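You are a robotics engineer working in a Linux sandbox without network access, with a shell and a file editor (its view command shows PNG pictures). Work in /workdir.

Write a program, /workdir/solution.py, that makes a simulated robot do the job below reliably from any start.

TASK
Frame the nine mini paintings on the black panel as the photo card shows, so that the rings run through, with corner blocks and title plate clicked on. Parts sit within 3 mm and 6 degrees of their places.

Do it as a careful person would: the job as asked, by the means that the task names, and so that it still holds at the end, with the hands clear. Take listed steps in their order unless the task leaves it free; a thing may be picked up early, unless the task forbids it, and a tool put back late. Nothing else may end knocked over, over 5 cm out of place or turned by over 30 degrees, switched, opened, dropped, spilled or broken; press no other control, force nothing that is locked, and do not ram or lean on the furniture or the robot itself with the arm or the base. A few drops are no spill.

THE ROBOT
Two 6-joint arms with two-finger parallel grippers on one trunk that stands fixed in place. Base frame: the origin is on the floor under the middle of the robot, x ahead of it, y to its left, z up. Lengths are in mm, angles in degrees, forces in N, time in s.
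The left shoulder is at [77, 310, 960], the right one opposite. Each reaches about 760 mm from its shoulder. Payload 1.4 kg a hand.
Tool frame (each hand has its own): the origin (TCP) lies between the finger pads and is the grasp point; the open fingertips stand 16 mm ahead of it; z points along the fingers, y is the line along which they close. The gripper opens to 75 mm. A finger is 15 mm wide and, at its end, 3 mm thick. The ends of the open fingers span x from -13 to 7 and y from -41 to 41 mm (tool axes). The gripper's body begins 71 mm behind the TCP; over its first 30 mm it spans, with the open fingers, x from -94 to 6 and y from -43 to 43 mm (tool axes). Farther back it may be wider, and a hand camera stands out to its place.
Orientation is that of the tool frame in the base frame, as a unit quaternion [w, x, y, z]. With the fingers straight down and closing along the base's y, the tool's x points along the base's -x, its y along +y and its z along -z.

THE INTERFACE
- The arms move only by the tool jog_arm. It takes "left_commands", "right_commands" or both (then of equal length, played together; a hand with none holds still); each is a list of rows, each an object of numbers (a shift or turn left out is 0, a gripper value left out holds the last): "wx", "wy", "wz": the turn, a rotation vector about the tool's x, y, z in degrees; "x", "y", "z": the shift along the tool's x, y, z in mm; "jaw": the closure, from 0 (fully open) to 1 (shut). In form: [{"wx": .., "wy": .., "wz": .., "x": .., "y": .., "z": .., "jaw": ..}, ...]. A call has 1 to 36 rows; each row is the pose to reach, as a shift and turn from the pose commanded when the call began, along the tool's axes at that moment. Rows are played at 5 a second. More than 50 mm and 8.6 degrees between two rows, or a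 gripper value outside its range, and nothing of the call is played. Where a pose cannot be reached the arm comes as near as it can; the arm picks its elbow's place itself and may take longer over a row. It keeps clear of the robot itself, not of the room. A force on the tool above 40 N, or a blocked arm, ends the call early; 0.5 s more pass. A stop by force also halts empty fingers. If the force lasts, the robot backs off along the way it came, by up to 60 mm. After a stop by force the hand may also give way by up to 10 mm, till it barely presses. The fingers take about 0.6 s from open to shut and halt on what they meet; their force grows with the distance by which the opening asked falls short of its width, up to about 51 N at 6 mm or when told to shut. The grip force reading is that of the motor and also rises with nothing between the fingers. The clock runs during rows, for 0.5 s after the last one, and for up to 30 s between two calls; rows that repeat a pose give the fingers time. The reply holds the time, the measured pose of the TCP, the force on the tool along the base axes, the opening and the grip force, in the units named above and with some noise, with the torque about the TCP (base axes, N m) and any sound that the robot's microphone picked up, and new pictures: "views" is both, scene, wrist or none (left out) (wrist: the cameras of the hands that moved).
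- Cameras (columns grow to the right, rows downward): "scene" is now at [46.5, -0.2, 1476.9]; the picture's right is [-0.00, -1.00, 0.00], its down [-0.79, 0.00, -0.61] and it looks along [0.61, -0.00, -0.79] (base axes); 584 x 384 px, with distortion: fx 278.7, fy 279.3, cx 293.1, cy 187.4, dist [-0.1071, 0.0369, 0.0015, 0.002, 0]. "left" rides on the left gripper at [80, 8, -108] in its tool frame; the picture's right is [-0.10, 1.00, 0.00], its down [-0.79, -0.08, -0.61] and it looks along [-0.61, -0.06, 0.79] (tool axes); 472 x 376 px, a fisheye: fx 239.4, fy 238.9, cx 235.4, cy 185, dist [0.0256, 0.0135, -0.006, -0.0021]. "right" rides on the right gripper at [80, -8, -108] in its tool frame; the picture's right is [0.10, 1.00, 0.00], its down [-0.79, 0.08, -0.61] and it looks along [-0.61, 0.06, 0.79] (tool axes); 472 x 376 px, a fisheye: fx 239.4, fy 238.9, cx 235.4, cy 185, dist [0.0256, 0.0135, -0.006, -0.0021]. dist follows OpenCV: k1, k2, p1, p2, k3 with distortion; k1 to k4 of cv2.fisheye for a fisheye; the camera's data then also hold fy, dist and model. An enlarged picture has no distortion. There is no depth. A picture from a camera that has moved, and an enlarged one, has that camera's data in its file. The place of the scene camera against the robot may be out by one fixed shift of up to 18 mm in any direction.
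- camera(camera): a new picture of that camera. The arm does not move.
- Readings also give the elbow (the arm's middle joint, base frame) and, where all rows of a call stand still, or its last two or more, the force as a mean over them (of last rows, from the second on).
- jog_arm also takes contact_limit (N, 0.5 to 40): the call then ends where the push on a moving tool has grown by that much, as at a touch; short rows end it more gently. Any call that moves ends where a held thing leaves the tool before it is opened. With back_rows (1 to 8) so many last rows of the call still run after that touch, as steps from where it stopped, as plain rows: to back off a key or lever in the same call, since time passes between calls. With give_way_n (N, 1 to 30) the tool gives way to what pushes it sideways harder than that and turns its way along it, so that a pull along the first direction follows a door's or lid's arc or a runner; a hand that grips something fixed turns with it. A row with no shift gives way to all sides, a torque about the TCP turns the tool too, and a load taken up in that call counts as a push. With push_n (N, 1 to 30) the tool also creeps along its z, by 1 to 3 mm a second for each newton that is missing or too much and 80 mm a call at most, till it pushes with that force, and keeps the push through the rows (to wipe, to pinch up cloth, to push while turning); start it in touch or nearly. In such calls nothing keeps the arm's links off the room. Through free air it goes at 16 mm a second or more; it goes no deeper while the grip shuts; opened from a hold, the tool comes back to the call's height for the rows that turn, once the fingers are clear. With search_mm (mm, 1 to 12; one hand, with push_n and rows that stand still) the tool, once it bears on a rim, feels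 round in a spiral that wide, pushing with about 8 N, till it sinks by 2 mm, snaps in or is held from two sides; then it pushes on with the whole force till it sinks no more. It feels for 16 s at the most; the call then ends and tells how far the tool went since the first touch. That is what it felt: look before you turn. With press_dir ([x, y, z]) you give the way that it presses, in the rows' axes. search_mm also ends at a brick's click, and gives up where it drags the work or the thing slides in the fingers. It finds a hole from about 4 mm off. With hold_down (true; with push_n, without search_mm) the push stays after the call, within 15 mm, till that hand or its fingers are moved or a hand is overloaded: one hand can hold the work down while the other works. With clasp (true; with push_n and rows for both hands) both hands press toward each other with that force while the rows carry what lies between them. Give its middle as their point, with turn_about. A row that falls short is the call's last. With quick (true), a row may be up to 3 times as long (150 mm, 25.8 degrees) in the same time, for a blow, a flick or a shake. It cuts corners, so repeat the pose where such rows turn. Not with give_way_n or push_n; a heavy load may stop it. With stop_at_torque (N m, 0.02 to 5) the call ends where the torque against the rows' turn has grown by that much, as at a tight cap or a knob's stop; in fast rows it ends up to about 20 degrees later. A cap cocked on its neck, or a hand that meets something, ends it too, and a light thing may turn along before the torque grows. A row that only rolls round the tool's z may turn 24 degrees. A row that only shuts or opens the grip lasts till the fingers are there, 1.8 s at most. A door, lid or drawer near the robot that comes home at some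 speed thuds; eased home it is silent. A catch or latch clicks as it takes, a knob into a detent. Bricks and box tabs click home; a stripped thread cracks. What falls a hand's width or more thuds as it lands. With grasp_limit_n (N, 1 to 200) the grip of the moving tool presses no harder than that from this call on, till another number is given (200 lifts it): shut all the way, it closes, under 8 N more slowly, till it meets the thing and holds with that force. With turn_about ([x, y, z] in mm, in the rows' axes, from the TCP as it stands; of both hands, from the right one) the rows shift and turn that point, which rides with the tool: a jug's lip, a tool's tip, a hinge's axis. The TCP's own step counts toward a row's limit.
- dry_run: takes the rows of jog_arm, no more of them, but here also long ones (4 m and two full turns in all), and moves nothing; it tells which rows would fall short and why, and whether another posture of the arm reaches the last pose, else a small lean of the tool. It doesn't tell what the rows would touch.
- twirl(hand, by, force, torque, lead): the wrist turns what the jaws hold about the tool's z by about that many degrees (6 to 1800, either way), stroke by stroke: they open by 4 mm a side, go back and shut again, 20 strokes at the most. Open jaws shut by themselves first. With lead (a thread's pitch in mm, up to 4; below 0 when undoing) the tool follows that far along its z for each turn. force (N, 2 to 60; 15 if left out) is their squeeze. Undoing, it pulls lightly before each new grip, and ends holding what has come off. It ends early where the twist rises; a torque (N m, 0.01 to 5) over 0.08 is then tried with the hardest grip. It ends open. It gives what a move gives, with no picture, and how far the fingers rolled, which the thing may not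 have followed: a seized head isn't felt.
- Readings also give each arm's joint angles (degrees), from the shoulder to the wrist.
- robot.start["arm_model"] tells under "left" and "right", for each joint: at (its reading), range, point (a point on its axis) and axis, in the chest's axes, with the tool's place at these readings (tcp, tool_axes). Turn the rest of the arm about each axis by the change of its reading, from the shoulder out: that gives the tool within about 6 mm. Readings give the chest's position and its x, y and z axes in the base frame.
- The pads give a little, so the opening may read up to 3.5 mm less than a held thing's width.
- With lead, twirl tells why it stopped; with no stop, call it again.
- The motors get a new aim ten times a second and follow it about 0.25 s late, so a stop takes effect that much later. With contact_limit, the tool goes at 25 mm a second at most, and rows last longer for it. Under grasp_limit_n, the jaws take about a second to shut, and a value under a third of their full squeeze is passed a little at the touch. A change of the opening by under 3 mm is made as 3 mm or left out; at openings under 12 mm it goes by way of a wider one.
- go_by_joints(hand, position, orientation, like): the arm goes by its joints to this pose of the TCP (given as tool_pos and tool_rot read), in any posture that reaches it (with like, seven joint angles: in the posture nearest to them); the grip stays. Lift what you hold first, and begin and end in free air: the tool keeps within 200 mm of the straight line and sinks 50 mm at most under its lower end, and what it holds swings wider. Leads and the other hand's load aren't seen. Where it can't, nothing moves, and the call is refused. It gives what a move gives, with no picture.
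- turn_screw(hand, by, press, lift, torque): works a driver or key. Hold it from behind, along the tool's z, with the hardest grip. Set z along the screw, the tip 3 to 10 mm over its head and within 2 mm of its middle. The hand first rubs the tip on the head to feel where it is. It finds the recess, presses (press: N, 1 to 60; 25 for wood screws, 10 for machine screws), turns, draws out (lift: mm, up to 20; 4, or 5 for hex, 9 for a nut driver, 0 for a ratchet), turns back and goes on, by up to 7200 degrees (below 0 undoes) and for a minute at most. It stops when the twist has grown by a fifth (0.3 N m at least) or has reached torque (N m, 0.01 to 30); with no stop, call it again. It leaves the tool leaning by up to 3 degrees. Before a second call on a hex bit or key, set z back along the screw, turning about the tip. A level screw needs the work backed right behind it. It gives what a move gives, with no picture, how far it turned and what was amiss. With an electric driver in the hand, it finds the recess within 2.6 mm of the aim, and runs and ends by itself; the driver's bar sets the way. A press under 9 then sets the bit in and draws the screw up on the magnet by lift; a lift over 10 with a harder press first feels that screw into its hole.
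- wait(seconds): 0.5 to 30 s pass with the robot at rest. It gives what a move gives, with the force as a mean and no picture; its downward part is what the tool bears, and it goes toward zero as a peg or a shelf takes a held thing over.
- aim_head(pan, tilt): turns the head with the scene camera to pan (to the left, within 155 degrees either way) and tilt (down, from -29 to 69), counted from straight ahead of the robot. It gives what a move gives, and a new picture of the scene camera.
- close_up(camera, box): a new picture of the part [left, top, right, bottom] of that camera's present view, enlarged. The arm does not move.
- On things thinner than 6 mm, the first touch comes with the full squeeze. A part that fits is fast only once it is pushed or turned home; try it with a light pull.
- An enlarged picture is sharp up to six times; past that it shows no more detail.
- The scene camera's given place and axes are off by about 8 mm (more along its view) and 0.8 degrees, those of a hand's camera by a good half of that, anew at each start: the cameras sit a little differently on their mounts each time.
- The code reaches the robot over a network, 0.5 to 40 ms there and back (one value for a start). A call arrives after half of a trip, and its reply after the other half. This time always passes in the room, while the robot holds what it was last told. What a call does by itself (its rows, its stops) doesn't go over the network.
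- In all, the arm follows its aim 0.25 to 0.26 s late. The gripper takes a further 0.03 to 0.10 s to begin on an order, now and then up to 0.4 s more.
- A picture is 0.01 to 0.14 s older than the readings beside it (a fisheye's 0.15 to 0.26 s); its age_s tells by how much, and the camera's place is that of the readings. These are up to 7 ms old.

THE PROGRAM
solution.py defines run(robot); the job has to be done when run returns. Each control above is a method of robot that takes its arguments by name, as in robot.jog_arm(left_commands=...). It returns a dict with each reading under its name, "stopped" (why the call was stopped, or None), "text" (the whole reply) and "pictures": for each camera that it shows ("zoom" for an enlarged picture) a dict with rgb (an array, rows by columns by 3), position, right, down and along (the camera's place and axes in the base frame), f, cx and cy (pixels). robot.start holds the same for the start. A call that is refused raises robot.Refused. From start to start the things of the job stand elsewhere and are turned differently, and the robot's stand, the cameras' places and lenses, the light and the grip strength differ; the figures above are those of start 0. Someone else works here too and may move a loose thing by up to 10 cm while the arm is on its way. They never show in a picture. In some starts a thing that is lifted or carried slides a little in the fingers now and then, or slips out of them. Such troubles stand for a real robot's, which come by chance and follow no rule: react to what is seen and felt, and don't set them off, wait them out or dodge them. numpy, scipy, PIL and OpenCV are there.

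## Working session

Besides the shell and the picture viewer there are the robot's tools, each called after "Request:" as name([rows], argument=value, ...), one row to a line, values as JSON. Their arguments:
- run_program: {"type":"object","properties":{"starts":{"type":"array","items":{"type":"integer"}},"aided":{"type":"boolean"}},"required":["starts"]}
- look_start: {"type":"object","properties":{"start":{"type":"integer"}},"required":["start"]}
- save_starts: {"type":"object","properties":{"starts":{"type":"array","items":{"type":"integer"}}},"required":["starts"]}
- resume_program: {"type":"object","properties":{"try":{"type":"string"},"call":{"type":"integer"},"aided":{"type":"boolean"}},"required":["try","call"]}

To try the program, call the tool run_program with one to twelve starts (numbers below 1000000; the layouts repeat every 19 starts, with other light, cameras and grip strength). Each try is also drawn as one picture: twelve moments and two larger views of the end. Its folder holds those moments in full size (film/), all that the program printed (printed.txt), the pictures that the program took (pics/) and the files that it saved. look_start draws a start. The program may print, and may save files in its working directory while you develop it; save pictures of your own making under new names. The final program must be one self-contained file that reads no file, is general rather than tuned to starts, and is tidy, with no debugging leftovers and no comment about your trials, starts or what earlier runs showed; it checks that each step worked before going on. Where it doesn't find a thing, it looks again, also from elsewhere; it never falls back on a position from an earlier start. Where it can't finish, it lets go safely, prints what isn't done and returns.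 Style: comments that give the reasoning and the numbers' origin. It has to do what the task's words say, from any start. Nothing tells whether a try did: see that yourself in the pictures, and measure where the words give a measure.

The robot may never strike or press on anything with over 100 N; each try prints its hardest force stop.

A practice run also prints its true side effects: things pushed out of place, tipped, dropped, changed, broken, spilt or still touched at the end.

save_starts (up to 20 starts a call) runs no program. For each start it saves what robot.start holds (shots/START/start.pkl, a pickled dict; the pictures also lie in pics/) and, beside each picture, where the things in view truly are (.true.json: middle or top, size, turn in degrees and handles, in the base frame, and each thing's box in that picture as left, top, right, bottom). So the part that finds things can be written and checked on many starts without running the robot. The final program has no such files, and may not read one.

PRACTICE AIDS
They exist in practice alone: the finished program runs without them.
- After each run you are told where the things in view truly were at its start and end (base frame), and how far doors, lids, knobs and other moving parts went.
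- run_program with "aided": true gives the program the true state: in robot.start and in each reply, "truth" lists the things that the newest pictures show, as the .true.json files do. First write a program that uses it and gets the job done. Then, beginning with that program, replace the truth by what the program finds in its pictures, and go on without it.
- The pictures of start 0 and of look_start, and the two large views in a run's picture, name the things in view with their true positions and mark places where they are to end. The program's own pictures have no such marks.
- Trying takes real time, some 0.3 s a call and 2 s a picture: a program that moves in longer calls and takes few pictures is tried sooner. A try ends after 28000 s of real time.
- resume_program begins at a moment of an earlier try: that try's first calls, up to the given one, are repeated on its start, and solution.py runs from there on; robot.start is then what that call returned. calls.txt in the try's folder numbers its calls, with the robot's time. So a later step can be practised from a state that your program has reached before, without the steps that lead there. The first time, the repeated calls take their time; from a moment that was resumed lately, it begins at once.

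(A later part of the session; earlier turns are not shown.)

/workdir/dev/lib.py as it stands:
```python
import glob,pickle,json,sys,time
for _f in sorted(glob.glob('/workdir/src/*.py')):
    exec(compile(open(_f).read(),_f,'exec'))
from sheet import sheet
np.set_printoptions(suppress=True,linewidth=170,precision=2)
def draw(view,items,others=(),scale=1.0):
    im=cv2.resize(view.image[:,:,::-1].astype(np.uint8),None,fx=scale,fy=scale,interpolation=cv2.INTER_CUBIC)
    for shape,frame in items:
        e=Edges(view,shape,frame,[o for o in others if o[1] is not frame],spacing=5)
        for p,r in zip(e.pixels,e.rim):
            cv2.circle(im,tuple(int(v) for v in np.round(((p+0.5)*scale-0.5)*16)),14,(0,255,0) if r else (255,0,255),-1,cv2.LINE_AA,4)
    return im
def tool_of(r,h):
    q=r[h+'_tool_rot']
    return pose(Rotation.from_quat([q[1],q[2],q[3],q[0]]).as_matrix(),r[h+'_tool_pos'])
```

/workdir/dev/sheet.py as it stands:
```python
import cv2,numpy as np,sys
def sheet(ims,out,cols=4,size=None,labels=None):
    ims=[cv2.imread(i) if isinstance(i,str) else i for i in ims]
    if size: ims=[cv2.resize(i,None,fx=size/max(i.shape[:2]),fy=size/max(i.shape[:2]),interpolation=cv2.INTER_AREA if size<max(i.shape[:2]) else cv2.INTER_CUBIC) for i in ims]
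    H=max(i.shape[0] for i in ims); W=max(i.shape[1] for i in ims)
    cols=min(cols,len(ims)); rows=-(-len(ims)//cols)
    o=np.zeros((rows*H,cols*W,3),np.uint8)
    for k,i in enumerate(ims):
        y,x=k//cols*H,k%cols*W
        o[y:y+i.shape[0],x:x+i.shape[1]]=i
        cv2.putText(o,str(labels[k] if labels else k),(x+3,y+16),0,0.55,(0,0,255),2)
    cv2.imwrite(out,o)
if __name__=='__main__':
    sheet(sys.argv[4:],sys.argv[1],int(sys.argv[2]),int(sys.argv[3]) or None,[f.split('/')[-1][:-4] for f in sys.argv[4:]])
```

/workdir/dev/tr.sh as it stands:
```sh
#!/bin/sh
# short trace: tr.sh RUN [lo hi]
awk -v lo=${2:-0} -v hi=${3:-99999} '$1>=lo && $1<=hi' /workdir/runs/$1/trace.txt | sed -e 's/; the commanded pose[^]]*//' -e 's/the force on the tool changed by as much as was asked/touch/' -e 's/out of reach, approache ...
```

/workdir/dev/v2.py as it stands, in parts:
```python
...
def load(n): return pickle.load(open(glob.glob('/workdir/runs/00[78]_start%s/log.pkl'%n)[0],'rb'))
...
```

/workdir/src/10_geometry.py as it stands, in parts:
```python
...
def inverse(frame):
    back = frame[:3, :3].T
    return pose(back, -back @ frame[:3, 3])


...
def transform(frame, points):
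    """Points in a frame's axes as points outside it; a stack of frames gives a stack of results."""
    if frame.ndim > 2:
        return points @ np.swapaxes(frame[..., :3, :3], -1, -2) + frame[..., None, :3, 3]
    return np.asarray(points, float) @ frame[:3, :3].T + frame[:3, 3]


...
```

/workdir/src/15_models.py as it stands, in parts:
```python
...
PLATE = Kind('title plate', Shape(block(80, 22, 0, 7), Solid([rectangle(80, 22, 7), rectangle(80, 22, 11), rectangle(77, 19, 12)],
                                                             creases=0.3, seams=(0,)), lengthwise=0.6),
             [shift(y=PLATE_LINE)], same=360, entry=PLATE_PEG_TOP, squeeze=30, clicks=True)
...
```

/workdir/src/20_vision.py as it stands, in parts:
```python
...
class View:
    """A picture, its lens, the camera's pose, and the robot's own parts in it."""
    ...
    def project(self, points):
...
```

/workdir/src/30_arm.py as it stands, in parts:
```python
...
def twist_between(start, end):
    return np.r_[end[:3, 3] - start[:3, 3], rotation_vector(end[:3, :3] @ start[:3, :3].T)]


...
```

View /workdir/view/a.jpg

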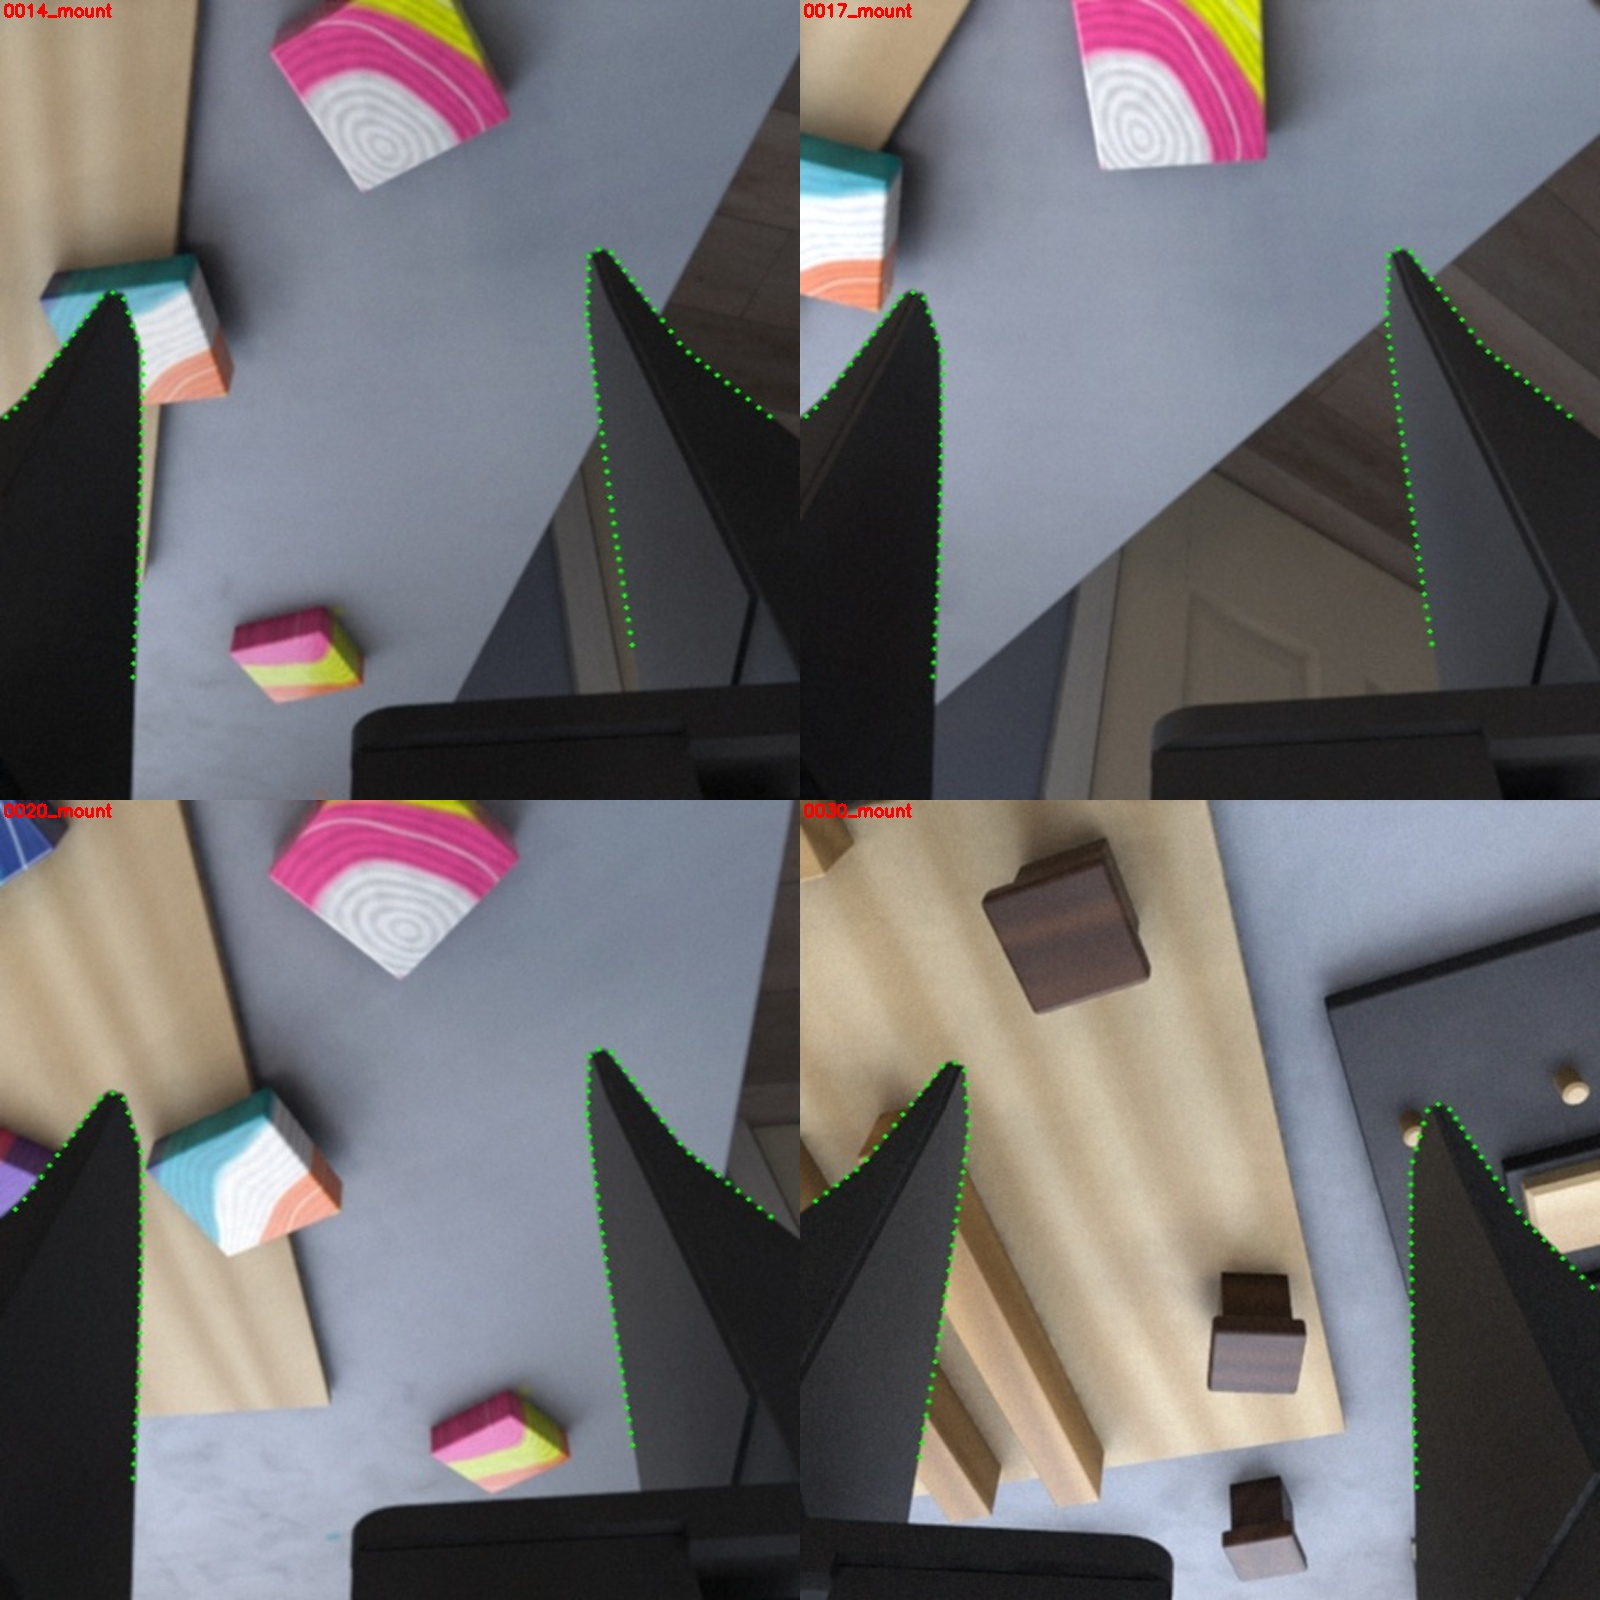

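```bash
cd /workdir; cat src/20_vision.py
```

```text
# ----------------------------------------------------------------------------
# Pictures, and fitting a shape's edges to them.
# ----------------------------------------------------------------------------

def given_pose(picture):
    """The camera pose that comes with a picture."""
    u, _, vt = np.linalg.svd(np.array([picture['right'], picture['down'], picture['along']]).T)
    return pose(u @ vt, picture['position'])


def sample(image, pixels):
    flat = pixels.reshape(-1, 2).astype(np.float32)
    rows = -(-len(flat) // 1024)
    padded = np.zeros((rows * 1024, 2), np.float32)
    padded[:len(flat)] = flat
    values = cv2.remap(image, padded.reshape(rows, 1024, 2), None, cv2.INTER_LINEAR,
                       borderMode=cv2.BORDER_REPLICATE)
    return values.reshape(rows * 1024, -1)[:len(flat)].reshape(*pixels.shape[:-1], -1)


class View:
    """A picture, its lens, the camera's pose, and the robot's own parts in it."""

    def __init__(self, picture, camera, screens=()):
        self.image = picture['rgb'].astype(np.float32)
        self.height, self.width = self.image.shape[:2]
        self.f = picture['f']
        self.focal = np.array([picture['f'], picture.get('fy', picture['f'])])
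        self.centre = np.array([picture['cx'], picture['cy']])
        self.lens, self.dist = picture.get('model'), picture.get('dist')
        self.camera = camera
        self.screens = list(screens)  # (shape, pose in the camera's frame, margin)
        self.slopes = {}

    def project(self, points):
        local = transform(inverse(self.camera), points)
        flat = local[..., :2] / np.maximum(local[..., 2:], 1e-3)
        square = np.minimum((flat ** 2).sum(axis=-1, keepdims=True), 1e6)
        if self.lens == 'fisheye':
            radius = np.sqrt(square) + 1e-9
            angle = np.minimum(np.arctan(radius), 1.35)
            flat = flat / radius * angle * np.polyval([*self.dist[3::-1], 1], angle ** 2)
        elif self.lens:
            flat = flat * (1 + self.dist[0] * square + self.dist[1] * square ** 2)
        return flat * self.focal + self.centre

    def rays(self, pixels):
        """Lines of sight through pixels of a picture without distortion."""
        flat = (np.asarray(pixels, float) - self.centre) / self.focal
        return np.concatenate([flat, np.ones_like(flat[..., :1])], axis=-1) @ self.camera[:3, :3].T

    def on_level(self, pixels, z):
        rays, eye = self.rays(pixels), self.camera[:3, 3]
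        return eye + rays * (z - eye[2]) / np.minimum(rays[..., 2:], -1e-3)

    def inside(self, pixels, border=3):
        result = ((pixels >= border) & (pixels <= (self.width - 1 - border, self.height - 1 - border))).all(axis=-1)
        if self.lens == 'fisheye':  # its corners are dark beyond about one radian
            result &= np.linalg.norm((pixels - self.centre) / self.focal, axis=-1) < 1.0
        return result

    def hidden(self, points, others=()):
        """Which points lie behind the robot's parts or the (shape, pose) pairs in `others`."""
        eye = self.camera[:3, 3]
        screens = [(s, self.camera @ p, m) for s, p, m in self.screens] + [(s, p, 0.0) for s, p in others]
        result = np.zeros(len(points), bool)
        if len(points):
            # Stopping short keeps a point from being hidden by what it rests on.
            short = points + 1.5 * unit(eye - points)
            for shape, frame, margin in screens:
                back = inverse(frame)
                result |= shape.hides(transform(back, eye), transform(back, short), margin)
        return result

    def outline(self, shape, frame):
        """The pixels that a shape covers."""
        mask = np.zeros((self.height, self.width), np.uint8)
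        for solid in shape.solids:
            corners = np.clip(self.project(transform(frame, solid.hull())), -3000, 3000)
            cv2.fillConvexPoly(mask, cv2.convexHull(np.round(corners * 8).astype(np.int32)), 1, shift=3)
        return mask > 0

    def flat(self, frame, width, height, step):
        """The colours of a rectangle about a frame's origin, with its y upward."""
        x, y = (np.arange(step / 2 - side / 2, side / 2, step) for side in (width, height))
        points = transform(frame, np.dstack([*np.meshgrid(x, -y), np.zeros((len(y), len(x)))]))
        pixels = self.project(points)
        blur = max(0.4 * length(pixels[0, 1] - pixels[0, 0]), 0.3)
        return sample(cv2.GaussianBlur(self.image, (0, 0), blur), pixels)

    def slope(self, blur):
        """Colour gradients, scaled so that a step of one grey level gives one."""
        if blur not in self.slopes:
            smooth = cv2.GaussianBlur(self.image, (0, 0), blur)
            scale = math.sqrt(2 * np.pi * (blur ** 2 + 1)) / 8
            self.slopes[blur] = [cv2.Sobel(smooth, -1, dx, 1 - dx, scale=scale) for dx in (1, 0)]
        return self.slopes[blur]


class Edges:
    """The points on a shape's edges that one view should show."""

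    def __init__(self, view, shape, frame, others, spacing=6.0, border=3):
        eye = transform(inverse(frame), view.camera[:3, 3])
        points, along, weights, rim, out = shape.edges_seen(eye, spacing / view.f)
        world = transform(frame, points)
        keep = view.inside(view.project(world), border)
        keep &= (world - view.camera[:3, 3]) @ view.camera[:3, 2] > 10
        keep[keep] = ~view.hidden(world[keep], others)
        self.view, self.points, self.weights, self.rim = view, world[keep], weights[keep], rim[keep]
        self.pixels = view.project(self.points)
        self.tangents = unit(view.project(self.points + 0.1 * along[keep] @ frame[:3, :3].T) - self.pixels)
        self.normals = self.tangents[:, ::-1] * (1, -1)
        outward = view.project(self.points + 0.1 * out[keep] @ frame[:3, :3].T) - self.pixels
        self.normals *= np.sign((self.normals * outward).sum(axis=1, keepdims=True) + 1e-12)

    def steps(self, reach):
        """Colour steps across the edges: their offsets in pixels and their clearness, 0 to 1."""
        offsets = np.arange(-reach - 2, reach + 3)
        line = self.pixels[:, None] + offsets[None, :, None] * self.normals[:, None]
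        strips = np.stack([line + k * self.tangents[:, None] for k in (-2, -1, 0, 1, 2)])
        colours = sample(self.view.image, strips).mean(axis=0)
        change = np.linalg.norm(colours[:, 2:] - colours[:, :-2], axis=2)
        before, here, after = change[:, :-2], change[:, 1:-1], change[:, 2:]
        peak = (here > before) & (here >= after) & self.view.inside(line[:, 2:-2], 1)
        fine = 0.5 * (before - after) / np.minimum(before - 2 * here + after, -1e-6)
        # The grain gives steps of about 6 levels. Sharpening puts a weak echo two
        # pixels beside each strong step; it is no edge.
        echo = here < 0.4 * cv2.dilate(here, np.ones((1, 7), np.uint8))
        clear = here ** 2 / (here ** 2 + 14.0 ** 2)
        return offsets[2:-2] + np.clip(fine, -0.5, 0.5), np.where(peak & ~echo, clear, 0)

    def jacobian(self, pivot):
        """Pixels across each edge for a shift (mm) and a turn about the pivot (degrees)."""
        by_shift = np.column_stack([((self.view.project(self.points + 0.05 * axis) - self.pixels)
                                     * self.normals).sum(axis=1) / 0.05 for axis in np.eye(3)])
        return np.hstack([by_shift, np.radians(np.cross(self.points - pivot, by_shift))])


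class Fit:
    """A fitted pose, the share of its edges that was found, and how sure it is."""

    def __init__(self, frame, support=0.0, count=0, covariance=None):
        self.pose, self.support, self.count = frame, support, count
        self.covariance = np.eye(6) * 1e4 if covariance is None else covariance


def refine(shape, frame, views, spread, others=(), reaches=(10, 5, 3, 3), pivot=None, prior=None):
    """Moves a shape until its edges lie on the pictures' edges.

    `spread` holds how far the prior pose may be off: three shifts and three
    turns about the pivot, along the base axes.
    """
    prior = frame if prior is None else prior
    anchor = transform(inverse(prior), prior[:3, 3] if pivot is None else pivot)
    stiffness = np.diag(1 / np.asarray(spread, float) ** 2)
    result = Fit(frame)
    for reach in reaches:
        seen = [e for e in (Edges(v, shape, frame, others) for v in views) if len(e.points)]
        if sum(len(e.points) for e in seen) < 8:
            return Fit(frame)
        centre = transform(frame, anchor)
        jacobian = np.vstack([e.jacobian(centre) for e in seen])
        weights = np.concatenate([e.weights for e in seen])
        offsets, clear = (np.vstack(part) for part in zip(*(e.steps(reach) for e in seen)))
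        drift = np.r_[centre - transform(prior, anchor), rotation_vector(frame[:3, :3] @ prior[:3, :3].T)]
        step, rows = np.zeros(6), np.arange(len(weights))
        for width in np.geomspace(reach / 1.5, max(0.8, reach / 5), 7):
            misses = offsets - (jacobian @ step)[:, None]
            votes = clear * np.exp(-0.5 * (misses / width) ** 2)
            best = votes.argmax(axis=1)
            # Neighbouring points err together, so each counts as 1.5 px of error.
            trust = weights * votes[rows, best] / max(1.5, width) ** 2
            normal = jacobian.T @ (jacobian * trust[:, None]) + stiffness
            step += np.linalg.solve(normal, jacobian.T @ (trust * misses[rows, best]) - stiffness @ (drift + step))
        frame = shift(*step[:3]) @ turn_about(step[3:], centre) @ frame
        found = (clear * np.exp(-0.5 * ((offsets - (jacobian @ step)[:, None]) / 1.2) ** 2)).max(axis=1)
        result = Fit(frame, float(weights @ found / weights.sum()), len(weights), np.linalg.inv(normal))
    return result


def edge_scores(view, pixels, normals, weights, blur):
    """Mean clearness of the edges across the normals, for each row of pixels."""
    across, down = (sample(s, pixels) for s in view.slope(blur))
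    nx, ny = normals[..., :1], normals[..., 1:]
    right = ((across * nx + down * ny) ** 2).sum(axis=-1)
    wrong = ((across * ny - down * nx) ** 2).sum(axis=-1)
    clear = right / (right + 3 * wrong + 25.0 ** 2) * view.inside(pixels, 1)
    return clear @ weights / weights.sum()


def slide_guesses(shape, frame, view, others, angle, count=3, rolls=(0,), scales=(1,)):
    """Poses that lay the shape on edges when it is slid over the picture by up to `angle`."""
    edges = Edges(view, shape, frame, others, spacing=9.0, border=0)
    if len(edges.points) < 8:
        return [frame]
    some = slice(None, None, 1 + len(edges.points) // 160)
    points, normals, weights = edges.points[some], edges.normals[some], edges.weights[some]
    eye, middle = view.camera[:3, 3], points.mean(axis=0)
    ray = unit(middle - eye)
    first = unit(np.cross(ray, view.camera[:3, 1]))
    second = np.cross(ray, first)
    stride = max(angle / 10, math.degrees(2.5 / view.f))
    blur = round(min(5.0, max(1.5, 0.6 * math.radians(stride) * view.f)))
    ticks = np.arange(-math.ceil(angle / stride), math.ceil(angle / stride) + 1) * stride
    grid = np.array([(a, b) for a in ticks for b in ticks if math.hypot(a, b) <= angle + stride / 2])
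    swings = Rotation.from_rotvec(np.radians(grid @ [first, second])).as_matrix()
    found = []
    for roll, scale in itertools.product(rolls, scales):
        change = shift(*(middle - eye) * (scale - 1)) @ turn_about(ray * roll, eye)
        moved = np.einsum('nij,pj->npi', swings, transform(change, points) - eye) + eye
        scores = edge_scores(view, view.project(moved), normals, weights, blur)
        found += [(scores[i], grid[i], pose(swings[i], eye - swings[i] @ eye) @ change)
                  for i in np.argsort(-scores)[:25]]
    chosen = []
    for _, place, change in sorted(found, key=lambda item: -item[0]):
        if len(chosen) < count and all(length(place - other) > 1.5 * stride for other, _ in chosen):
            chosen.append((place, change))
    return [change @ frame for _, change in chosen]
```

```bash
cd /workdir/dev; cat > a6.py <<'E'
from lib import *
for run in sys.argv[1:]:
    L=pickle.load(open('../runs/%s/log.pkl'%run,'rb'))['log']
    tr=open('../runs/%s/trace.txt'%run).read().split('\n')
    for i,e in enumerate(L):
        if e['name']=='jog_arm' and e['args'].get('push_n',0)>20:
            h='left' if 'left_commands' in e['args'] else 'right'
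            a,b,c=(tool_of(L[j]['reply'],h) for j in (i-1,i,i+1))
            what=[l for l in tr if 'PRESS' in l and int(l.split()[0])>i][:1]
            tip=lambda T:transform(T,np.array([0,0,16.]))
            print(run[4:],i+1,what[0].split()[3] if what else '',h[0],'tip',tip(a).round(0),'F0',L[i-1]['reply'][h+'_wrist_force'][2],'d',(tip(b)-tip(a)).round(1),'turn',twist_between(a,b)[3:].round(1),'z',a[:3,2].round(2),'Fz',e['reply'][h+'_wrist_force'],'up %.0f'%(c[2,3]-b[2,3]),e['reply'].get('heard'), 't%.1f'%(e['reply']['clock']-L[i-1]['reply']['clock']))
E
python3 a6.py 013_start38 013_start40 016_start39 016_start47 016_start50 016_start52
```

```text
start38 379 corner r tip [ 327. -165.  792.] F0 -0.4 d [-0.2 -2.1 -6.7] turn [-0.6  0.1 -0.2] z [ 0.03  0.12 -0.99] Fz [-1.9, 1.0, 25.6] up 8 snap t2.1
start38 908 title r tip [304. -64. 770.] F0 0.3 d [-1.3 -1.3 -7.7] turn [-0.1 -0.2 -0. ] z [-0.01  0.13 -0.99] Fz [-1.1, 0.4, 25.2] up 6 snap t2.1
start38 964 corner l tip [340.  36. 799.] F0 0.0 d [-0.2  1.5 -9.1] turn [ 0.2 -0.2  0.4] z [ 0.03 -0.22 -0.98] Fz [-1.4, 0.6, 24.4] up 4 snap t2.2
start38 1099 corner r tip [ 554. -183.  791.] F0 -0.4 d [-0.9 -0.6 -7.6] turn [-0.  -0.4 -0. ] z [ 0.16 -0.23 -0.96] Fz [-2.2, 0.0, 25.1] up 4 snap t2.1
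start40 94 title l tip [393.  70. 772.] F0 0.8 d [-0.3  0.9 -9.7] turn [0.5 0.  0.2] z [ 0.02 -0.18 -0.98] Fz [-2.2, -0.1, 25.6] up 4 snap t2.1
start40 525 corner r tip [290. -11. 796.] F0 1.0 d [-0.  -1.3 -6.5] turn [-0.4  0.1 -0.2] z [ 0.04  0.26 -0.97] Fz [-2.6, -1.2, 25.6] up 5 snap t2.1
start40 590 corner r tip [285. 213. 807.] F0 -0.1 d [ -1.5  -0.4 -13.1] turn [ 0.1  0.4 -0.2] z [-0.06  0.4  -0.91] Fz [-2.9, -4.8, 26.1] up 4 snap t2.1
start40 683 corner r tip [519. -18. 801.] F0 0.5 d [ -1.5  -0.9 -12.6] turn [-0.  -0.1  0.2] z [ 0.32  0.04 -0.95] Fz [-1.4, -0.7, 24.6] up 4 snap t2.1
start40 881 corner l tip [518. 184. 794.] F0 -0.1 d [-0.9 -0.3 -8. ] turn [ 0.1 -0.1  0.3] z [-0.04 -0.27 -0.96] Fz [-2.9, 1.2, 25.0] up 4 snap t2.1
start39 81 title r tip [417. 134. 779.] F0 0.8 d [ -1.   -1.2 -10.7] turn [-0.1  0.1 -0.2] z [ 0.13  0.35 -0.93] Fz [-2.5, -3.8, 23.9] up 4 snap t2.1
start39 168 corner r tip [451.  18. 799.] F0 0.3 d [ -1.3  -0.1 -10.8] turn [0.2 0.3 0.3] z [ 0.22 -0.   -0.97] Fz [0.3, -2.0, 25.3] up 4 snap t2.1
start39 277 corner l tip [460. 226. 796.] F0 1.6 d [-1.4 -0.5 -8.7] turn [-0.   0.3 -0.1] z [ 0.13  0.26 -0.96] Fz [-0.9, 0.3, 24.8] up 5 snap t2.2
start39 689 corner r tip [546.  10. 799.] F0 0.7 d [-0.7 -0.4 -7.7] turn [-0.  -0.   0.1] z [ 0.44  0.1  -0.89] Fz [-6.2, -3.0, 24.5] up 3 snap t2.2
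start39 750 corner l tip [554. 218. 797.] F0 -0.3 d [ -2.1   0.3 -10.7] turn [ 0.4 -0.3 -0.2] z [ 0.11  0.26 -0.96] Fz [-2.3, 0.4, 25.3] up 4 snap t2.1
start47 133 corner r tip [ 476. -283.  793.] F0 1.4 d [-1.  -0.7 -8.3] turn [-0.1  0.1 -0. ] z [ 0.18 -0.   -0.98] Fz [-3.2, 0.1, 26.8] up 4 snap t2.2
start47 170 title r tip [ 437. -172.  771.] F0 4.8 d [ 14.    2.9 -18.8] turn [ 0.7 -3.1 -0.5] z [-0.06  0.25 -0.97] Fz [-2.7, -0.3, 25.6] up 4 None t2.1
start47 173 title r tip [ 432. -173.  771.] F0 3.3 d [-19.9  -2.6 -31.5] turn [-0.4  4.  -0.6] z [-0.08  0.25 -0.96] Fz [-2.5, -0.5, 20.6] up 6 None t2.1
start47 683 corner r tip [ 560. -276.  793.] F0 0.1 d [-1.  -0.1 -9.4] turn [-0.2 -0.2  0. ] z [ 0.01 -0.24 -0.97] Fz [-0.6, -0.4, 23.3] up 4 snap t2.1
start47 810 corner r tip [327. -56. 796.] F0 0.1 d [ 0.2 -1.5 -9.3] turn [-0.9 -0.2 -0.2] z [ 0.01  0.18 -0.98] Fz [-1.9, 0.1, 25.7] up 5 snap t2.2
start47 1021 corner r tip [550. -50. 794.] F0 0.9 d [-0.1 -0.1 -8. ] turn [-0.1 -0.4  0.4] z [ 0.28 -0.18 -0.94] Fz [-5.3, -1.9, 24.9] up 4 snap t2.1
start50 89 title r tip [379.  23. 773.] F0 -0.3 d [ -0.7  -0.8 -11.6] turn [-0.4  0.1 -0.1] z [-0.02  0.15 -0.99] Fz [-2.5, -0.7, 27.2] up 4 snap t2.1
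start50 146 corner r tip [423. -82. 793.] F0 0.1 d [-0.2 -0.6 -7.9] turn [-0.3 -0.2 -0.1] z [-0.16  0.21 -0.96] Fz [-1.2, -0.6, 25.7] up 4 snap t2.1
start50 277 corner r tip [404. 141. 795.] F0 0.6 d [-2.   0.3 -9.1] turn [0.7 0.6 0.4] z [ 0.27  0.12 -0.95] Fz [-5.3, -7.2, 24.7] up 4 snap t2.1
start50 667 corner r tip [573. -51. 795.] F0 0.1 d [ -1.   -0.4 -12. ] turn [-0.2  0.3  0.1] z [ 0.38  0.1  -0.92] Fz [-8.0, -4.0, 25.2] up 4 snap t2.1
start50 805 corner l tip [545. 165. 795.] F0 0.0 d [ -0.8   0.2 -10.2] turn [ 0.1 -0.  -0.5] z [ 0.08  0.25 -0.96] Fz [-1.3, 1.2, 24.0] up 4 snap t2.2
start52 114 corner r tip [ 421. -118.  793.] F0 0.7 d [-0.6 -1.2 -8.3] turn [-0.5  0.  -0.1] z [-0.    0.2  -0.98] Fz [-2.4, -1.1, 25.2] up 4 snap t2.1
start52 177 corner r tip [421. 105. 797.] F0 -0.1 d [-1.1 -0.5 -9.7] turn [ 0.   0.1 -0.4] z [ 0.09  0.36 -0.93] Fz [-3.1, -4.5, 24.2] up 4 snap t2.1
start52 227 title r tip [387.  -7. 773.] F0 -0.7 d [ -0.9  -1.2 -11.4] turn [-0.5  0.  -0.2] z [ 0.    0.19 -0.98] Fz [-1.8, -1.1, 26.0] up 3 snap t2.1
start52 601 corner r tip [ 508. -122.  793.] F0 0.6 d [ 0.3 -2.  -8.8] turn [-0.5 -0.3 -0.4] z [ 0.01  0.22 -0.97] Fz [-1.9, -0.5, 25.7] up 4 snap t2.1
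start52 652 corner l tip [513.  98. 795.] F0 0.9 d [ -2.7   0.8 -10.6] turn [ 0.   0.3 -0.3] z [ 0.11  0.26 -0.96] Fz [-2.1, -0.6, 24.7] up 4 snap t2.1
```

```bash
cd /workdir/dev; W=170 ./tr.sh 016_start47 134 136; cat > c1.py <<'E'
from lib import *
def cases(run): return pickle.load(open('../runs/%s/log.pkl'%run,'rb'))['cases']
def view_of(c):
    p=dict(c['pic']); p['rgb']=cv2.imdecode(p['rgb'],1); return View(p,c['camera'])
def crop(v,shape,frame,size=700,overlay=False,pad=25):
    px=v.project(transform(frame,shape.corners)); lo=np.maximum(px.min(0)-pad,0).astype(int); hi=(px.max(0)+pad).astype(int)
    s=size/max(hi-lo)
    im=draw(v,[(shape,frame)] if overlay else [],scale=s)
    lo=(lo*s).astype(int);hi=(hi*s).astype(int)
    return im[lo[1]:hi[1],lo[0]:hi[0]]
def row(ims):
    h=max(i.shape[0] for i in ims); return np.hstack([np.pad(i,((0,h-i.shape[0]),(0,4),(0,0))) for i in ims])
if __name__=='__main__':
    C=[c for c in cases(sys.argv[1]) if 'titl' in c['tag'] and c['call'] in map(int,sys.argv[2:])]
    a=row([crop(view_of(c),PLATE.shape,c['pose']) for c in C]); b=row([crop(view_of(c),PLATE.shape,c['pose'],overlay=True) for c in C])
    cv2.imwrite('../view/a.jpg',np.vstack([a,b]))
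    for c in C: print(c['call'],c['tag'],c['support'],(inverse(c['pose'])@c['camera'])[:3,3],c['pic']['f'])
E
python3 c1.py 016_start47 137 143 148 161 165
```

```text
 134 160 PRESS corner block True
 134 160 STEP title plate [ 500.6 -661.9 736.2] right cost 3.1 lean -15 seat 0 [ 0. -145. 0.]
137 titl 0.825466727051608 [ 43.34   9.35 176.77] 616.3
143 titl 0.7976611974020447 [ 47.71   6.74 161.81] 593.9
148 holdtitl 0.7421670616774205 [ 50.14   6.85 150.81] 647.9
161 holdtitl 0.7180323040045616 [ 53.5    6.58 149.13] 415.1
165 insptitl 0.7803073826339599 [ 54.5   16.65 168.72] 459.8
```

View /workdir/view/a.jpg

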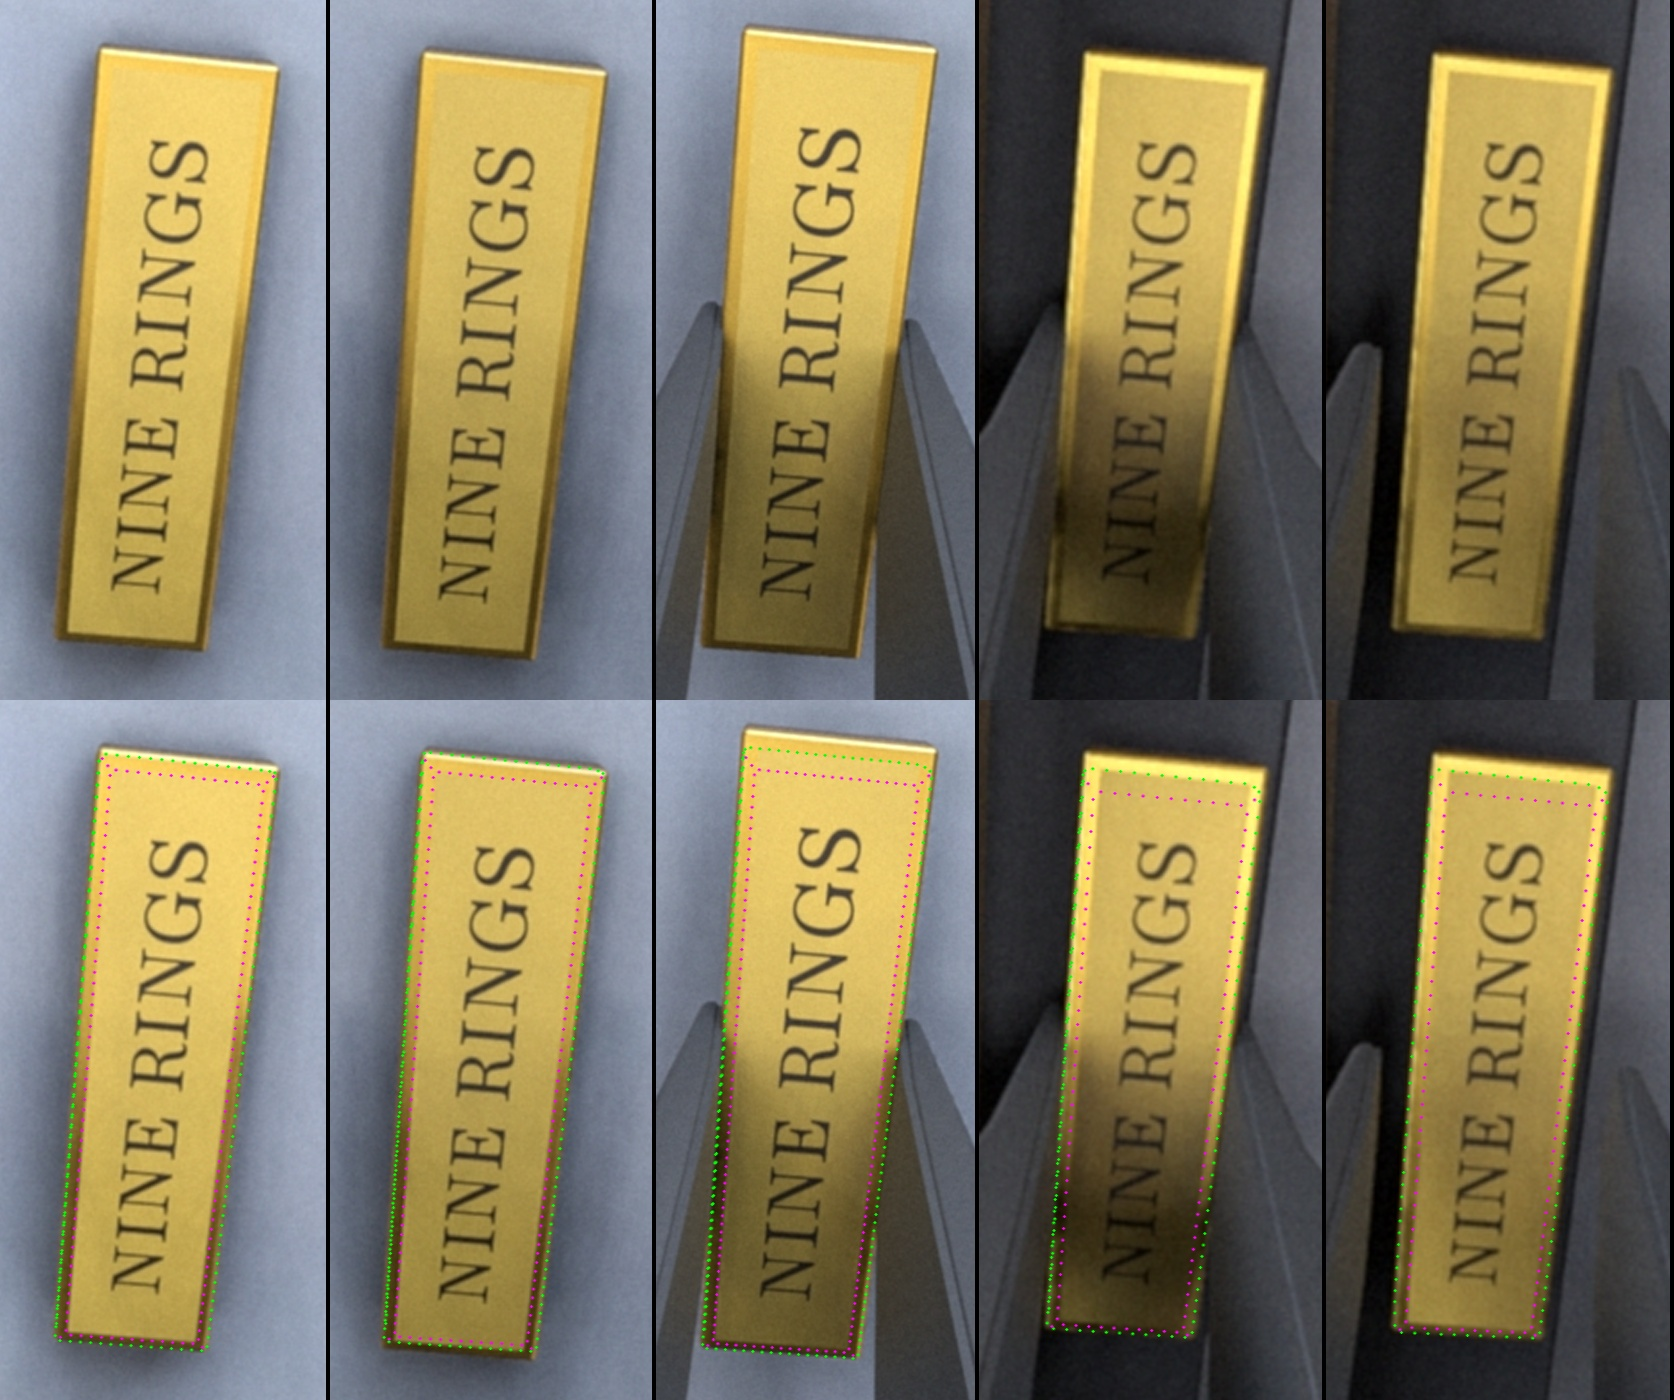

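```bash
cd /workdir/dev; cat dims.py; cat > c2.py <<'E'
from c1 import *
allc=[]
for run in sorted(glob.glob('../runs/01[3-6]*'))+['../runs/009_start41']:
    run=run.split('/')[-1]
    try: C=[c for c in cases(run) if 'titl' in c['tag']]
    except Exception as e: print(run,e); continue
    for c in C: c['run']=run
    allc+=C
    print(run,[(c['call'],c['tag'][:1],round(c['support'],2),*(inverse(c['pose'])@c['camera'])[:3,3].round(0).astype(int).tolist()) for c in C])
pickle.dump(allc,open('plates.pkl','wb'))
E
python3 c2.py
```

```text
from lib import *
def fit_dims(make,P,keys,cases,iters=5,reach=(6,4,3,3,3),prior=(20,20,20,10,10,10)):
    """cases: dict(view,pose,others,[spread]) ; Gauss-Newton on shape parameters and poses"""
    for c in cases: c['p0']=c['pose'].copy()
    for it in range(iters):
        sh=make(P); N=len(keys)+6*len(cases); H=np.zeros((N,N)); g=np.zeros(N); rs=[]
        alt=[make({**P,k:P[k]+.02}) for k in keys]
        for i,c in enumerate(cases):
            v=c['view']; F=c['pose']; e=Edges(v,sh,F,c.get('others',()),spacing=3)
            if len(e.points)<5: continue
            R=reach[min(it,len(reach)-1)]
            off,cl=e.steps(R); b=(cl*np.exp(-.5*(off/R*1.5)**2)).argmax(1); r=np.arange(len(b)); w=cl[r,b]*e.weights; o=off[r,b]
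            loc=transform(inverse(F),e.points); A,B=sh.ends[:,0],sh.ends[:,1]; d=B-A
            t=np.clip(((loc[:,None]-A)*d).sum(-1)/(d*d).sum(-1),0,1); D=np.abs(np.linalg.norm(A+t[...,None]*d-loc[:,None],axis=-1)-sh.style[:,0]); k=D.argmin(1); t=t[r,k]
            base=A[k]+t[:,None]*d[k]; rad=unit(loc-base); J=[]
            for a in alt:
                X=a.ends[k,0]+t[:,None]*(a.ends[k,1]-a.ends[k,0])+rad*a.style[k,:1]
                X0=base+rad*sh.style[k,:1]
                J.append(((v.project(transform(F,X))-v.project(transform(F,X0)))*e.normals).sum(1)/.02)
            J=np.hstack([np.array(J).T,e.jacobian(F[:3,3])]); W=w/(1+(o/(R/3))**2)/4; idx=np.r_[np.arange(len(keys)),len(keys)+6*i+np.arange(6)]
            H[np.ix_(idx,idx)]+=J.T@(J*W[:,None]); g[idx]+=J.T@(W*o); rs.append(o[w>.3])
            pr=1/np.array(c.get('spread',prior),float)**2; H[idx[-6:],idx[-6:]]+=pr; g[idx[-6:]]-=pr*twist_between(c['p0'],F)
        C=np.linalg.inv(H+1e-2*np.eye(N)); d=C@g
        for k,x in zip(keys,d): P[k]+=x
        for i,c in enumerate(cases): c['pose']=nudged(c['pose'],d[len(keys)+6*i:][:6])
    print(round(np.median(abs(np.concatenate(rs))),2),{k:(round(float(P[k]),2),round(float(np.sqrt(C[i,i])),2)) for i,k in enumerate(keys)})
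    return P
013_start38 [(852, 't', 0.78, -81, -3, 154), (855, 't', 0.8, -79, -18, 142), (858, 't', 0.81, -83, -14, 132), (861, 't', 0.83, -82, -10, 132), (866, 'h', 0.73, -83, -10, 122), (869, 'h', 0.72, -83, -10, 122), (875, 't', 0.77, 87, 14, 153), (878, 't', 0.83, 81, 11, 134), (883, 'h', 0.83, 81, 9, 120), (887, 'h', 0.72, 81, 9, 120), (890, 'h', 0.69, 81, 9, 120), (893, 'h', 0.73, 81, 9, 120), (896, 'h', 0.7, 81, 9, 120), (899, 'h', 0.69, 81, 9, 120), (903, 'i', 0.79, 79, 11, 141)]
013_start40 [(58, 't', 0.09, -76, -4, 160), (68, 't', 0.76, -80, 3, 160), (71, 't', 0.76, -84, 0, 149), (76, 'h', 0.78, -78, 2, 133), (79, 'h', 0.67, -78, 2, 133), (82, 'h', 0.65, -78, 2, 133), (85, 'h', 0.68, -78, 2, 133), (89, 'i', 0.76, -78, 3, 154)]
014_start38 [Errno 2] No such file or directory: '../runs/014_start38/log.pkl'
015_start40 [Errno 2] No such file or directory: '../runs/015_start40/log.pkl'
016_start39 [(34, 't', 0.83, 95, -13, 146), (37, 't', 0.81, 92, -14, 129), (49, 't', 0.87, 111, 9, 125), (52, 't', 0.82, 110, 6, 104), (57, 'h', 0.77, 108, 5, 88), (60, 'h', 0.61, 108, 5, 88), (63, 'h', 0.73, 108, 5, 89), (66, 'h', 0.71, 108, 5, 89), (69, 'h', 0.7, 108, 5, 89), (72, 'h', 0.75, 108, 5, 89), (76, 'i', 0.78, 107, 6, 106)]
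016_start47 [(137, 't', 0.83, 43, 9, 177), (140, 't', 0.79, 47, 8, 160), (143, 't', 0.8, 48, 7, 162), (148, 'h', 0.74, 50, 7, 151), (152, 'h', 0.73, 53, 7, 149), (155, 'h', 0.7, 53, 7, 149), (158, 'h', 0.73, 53, 7, 149), (161, 'h', 0.72, 53, 7, 149), (165, 'i', 0.78, 54, 17, 169), (177, 'i', 0.36, 108, 36, 147), (180, 'i', 0.22, -86, -12, 159)]
016_start50 [(60, 't', 0.84, 99, 13, 165), (63, 't', 0.77, 96, 15, 150), (66, 't', 0.77, 94, 14, 148), (71, 'h', 0.81, 90, 4, 122), (74, 'h', 0.69, 90, 4, 122), (77, 'h', 0.64, 90, 4, 122), (80, 'h', 0.71, 87, 4, 125), (84, 'i', 0.76, 87, 8, 145)]
016_start52 [(181, 't', 0.83, -129, -8, 97), (184, 't', 0.8, -124, -10, 81), (189, 'h', 0.75, -123, -10, 63), (192, 'h', 0.73, -123, -10, 63), (199, 't', 0.77, 77, 10, 153), (202, 't', 0.73, 80, 10, 135), (208, 'h', 0.83, 75, 10, 118), (211, 'h', 0.72, 75, 10, 118), (214, 'h', 0.71, 75, 10, 118), (218, 'h', 0.73, 75, 10, 118), (222, 'i', 0.74, 74, 11, 137)]
009_start41 []
```

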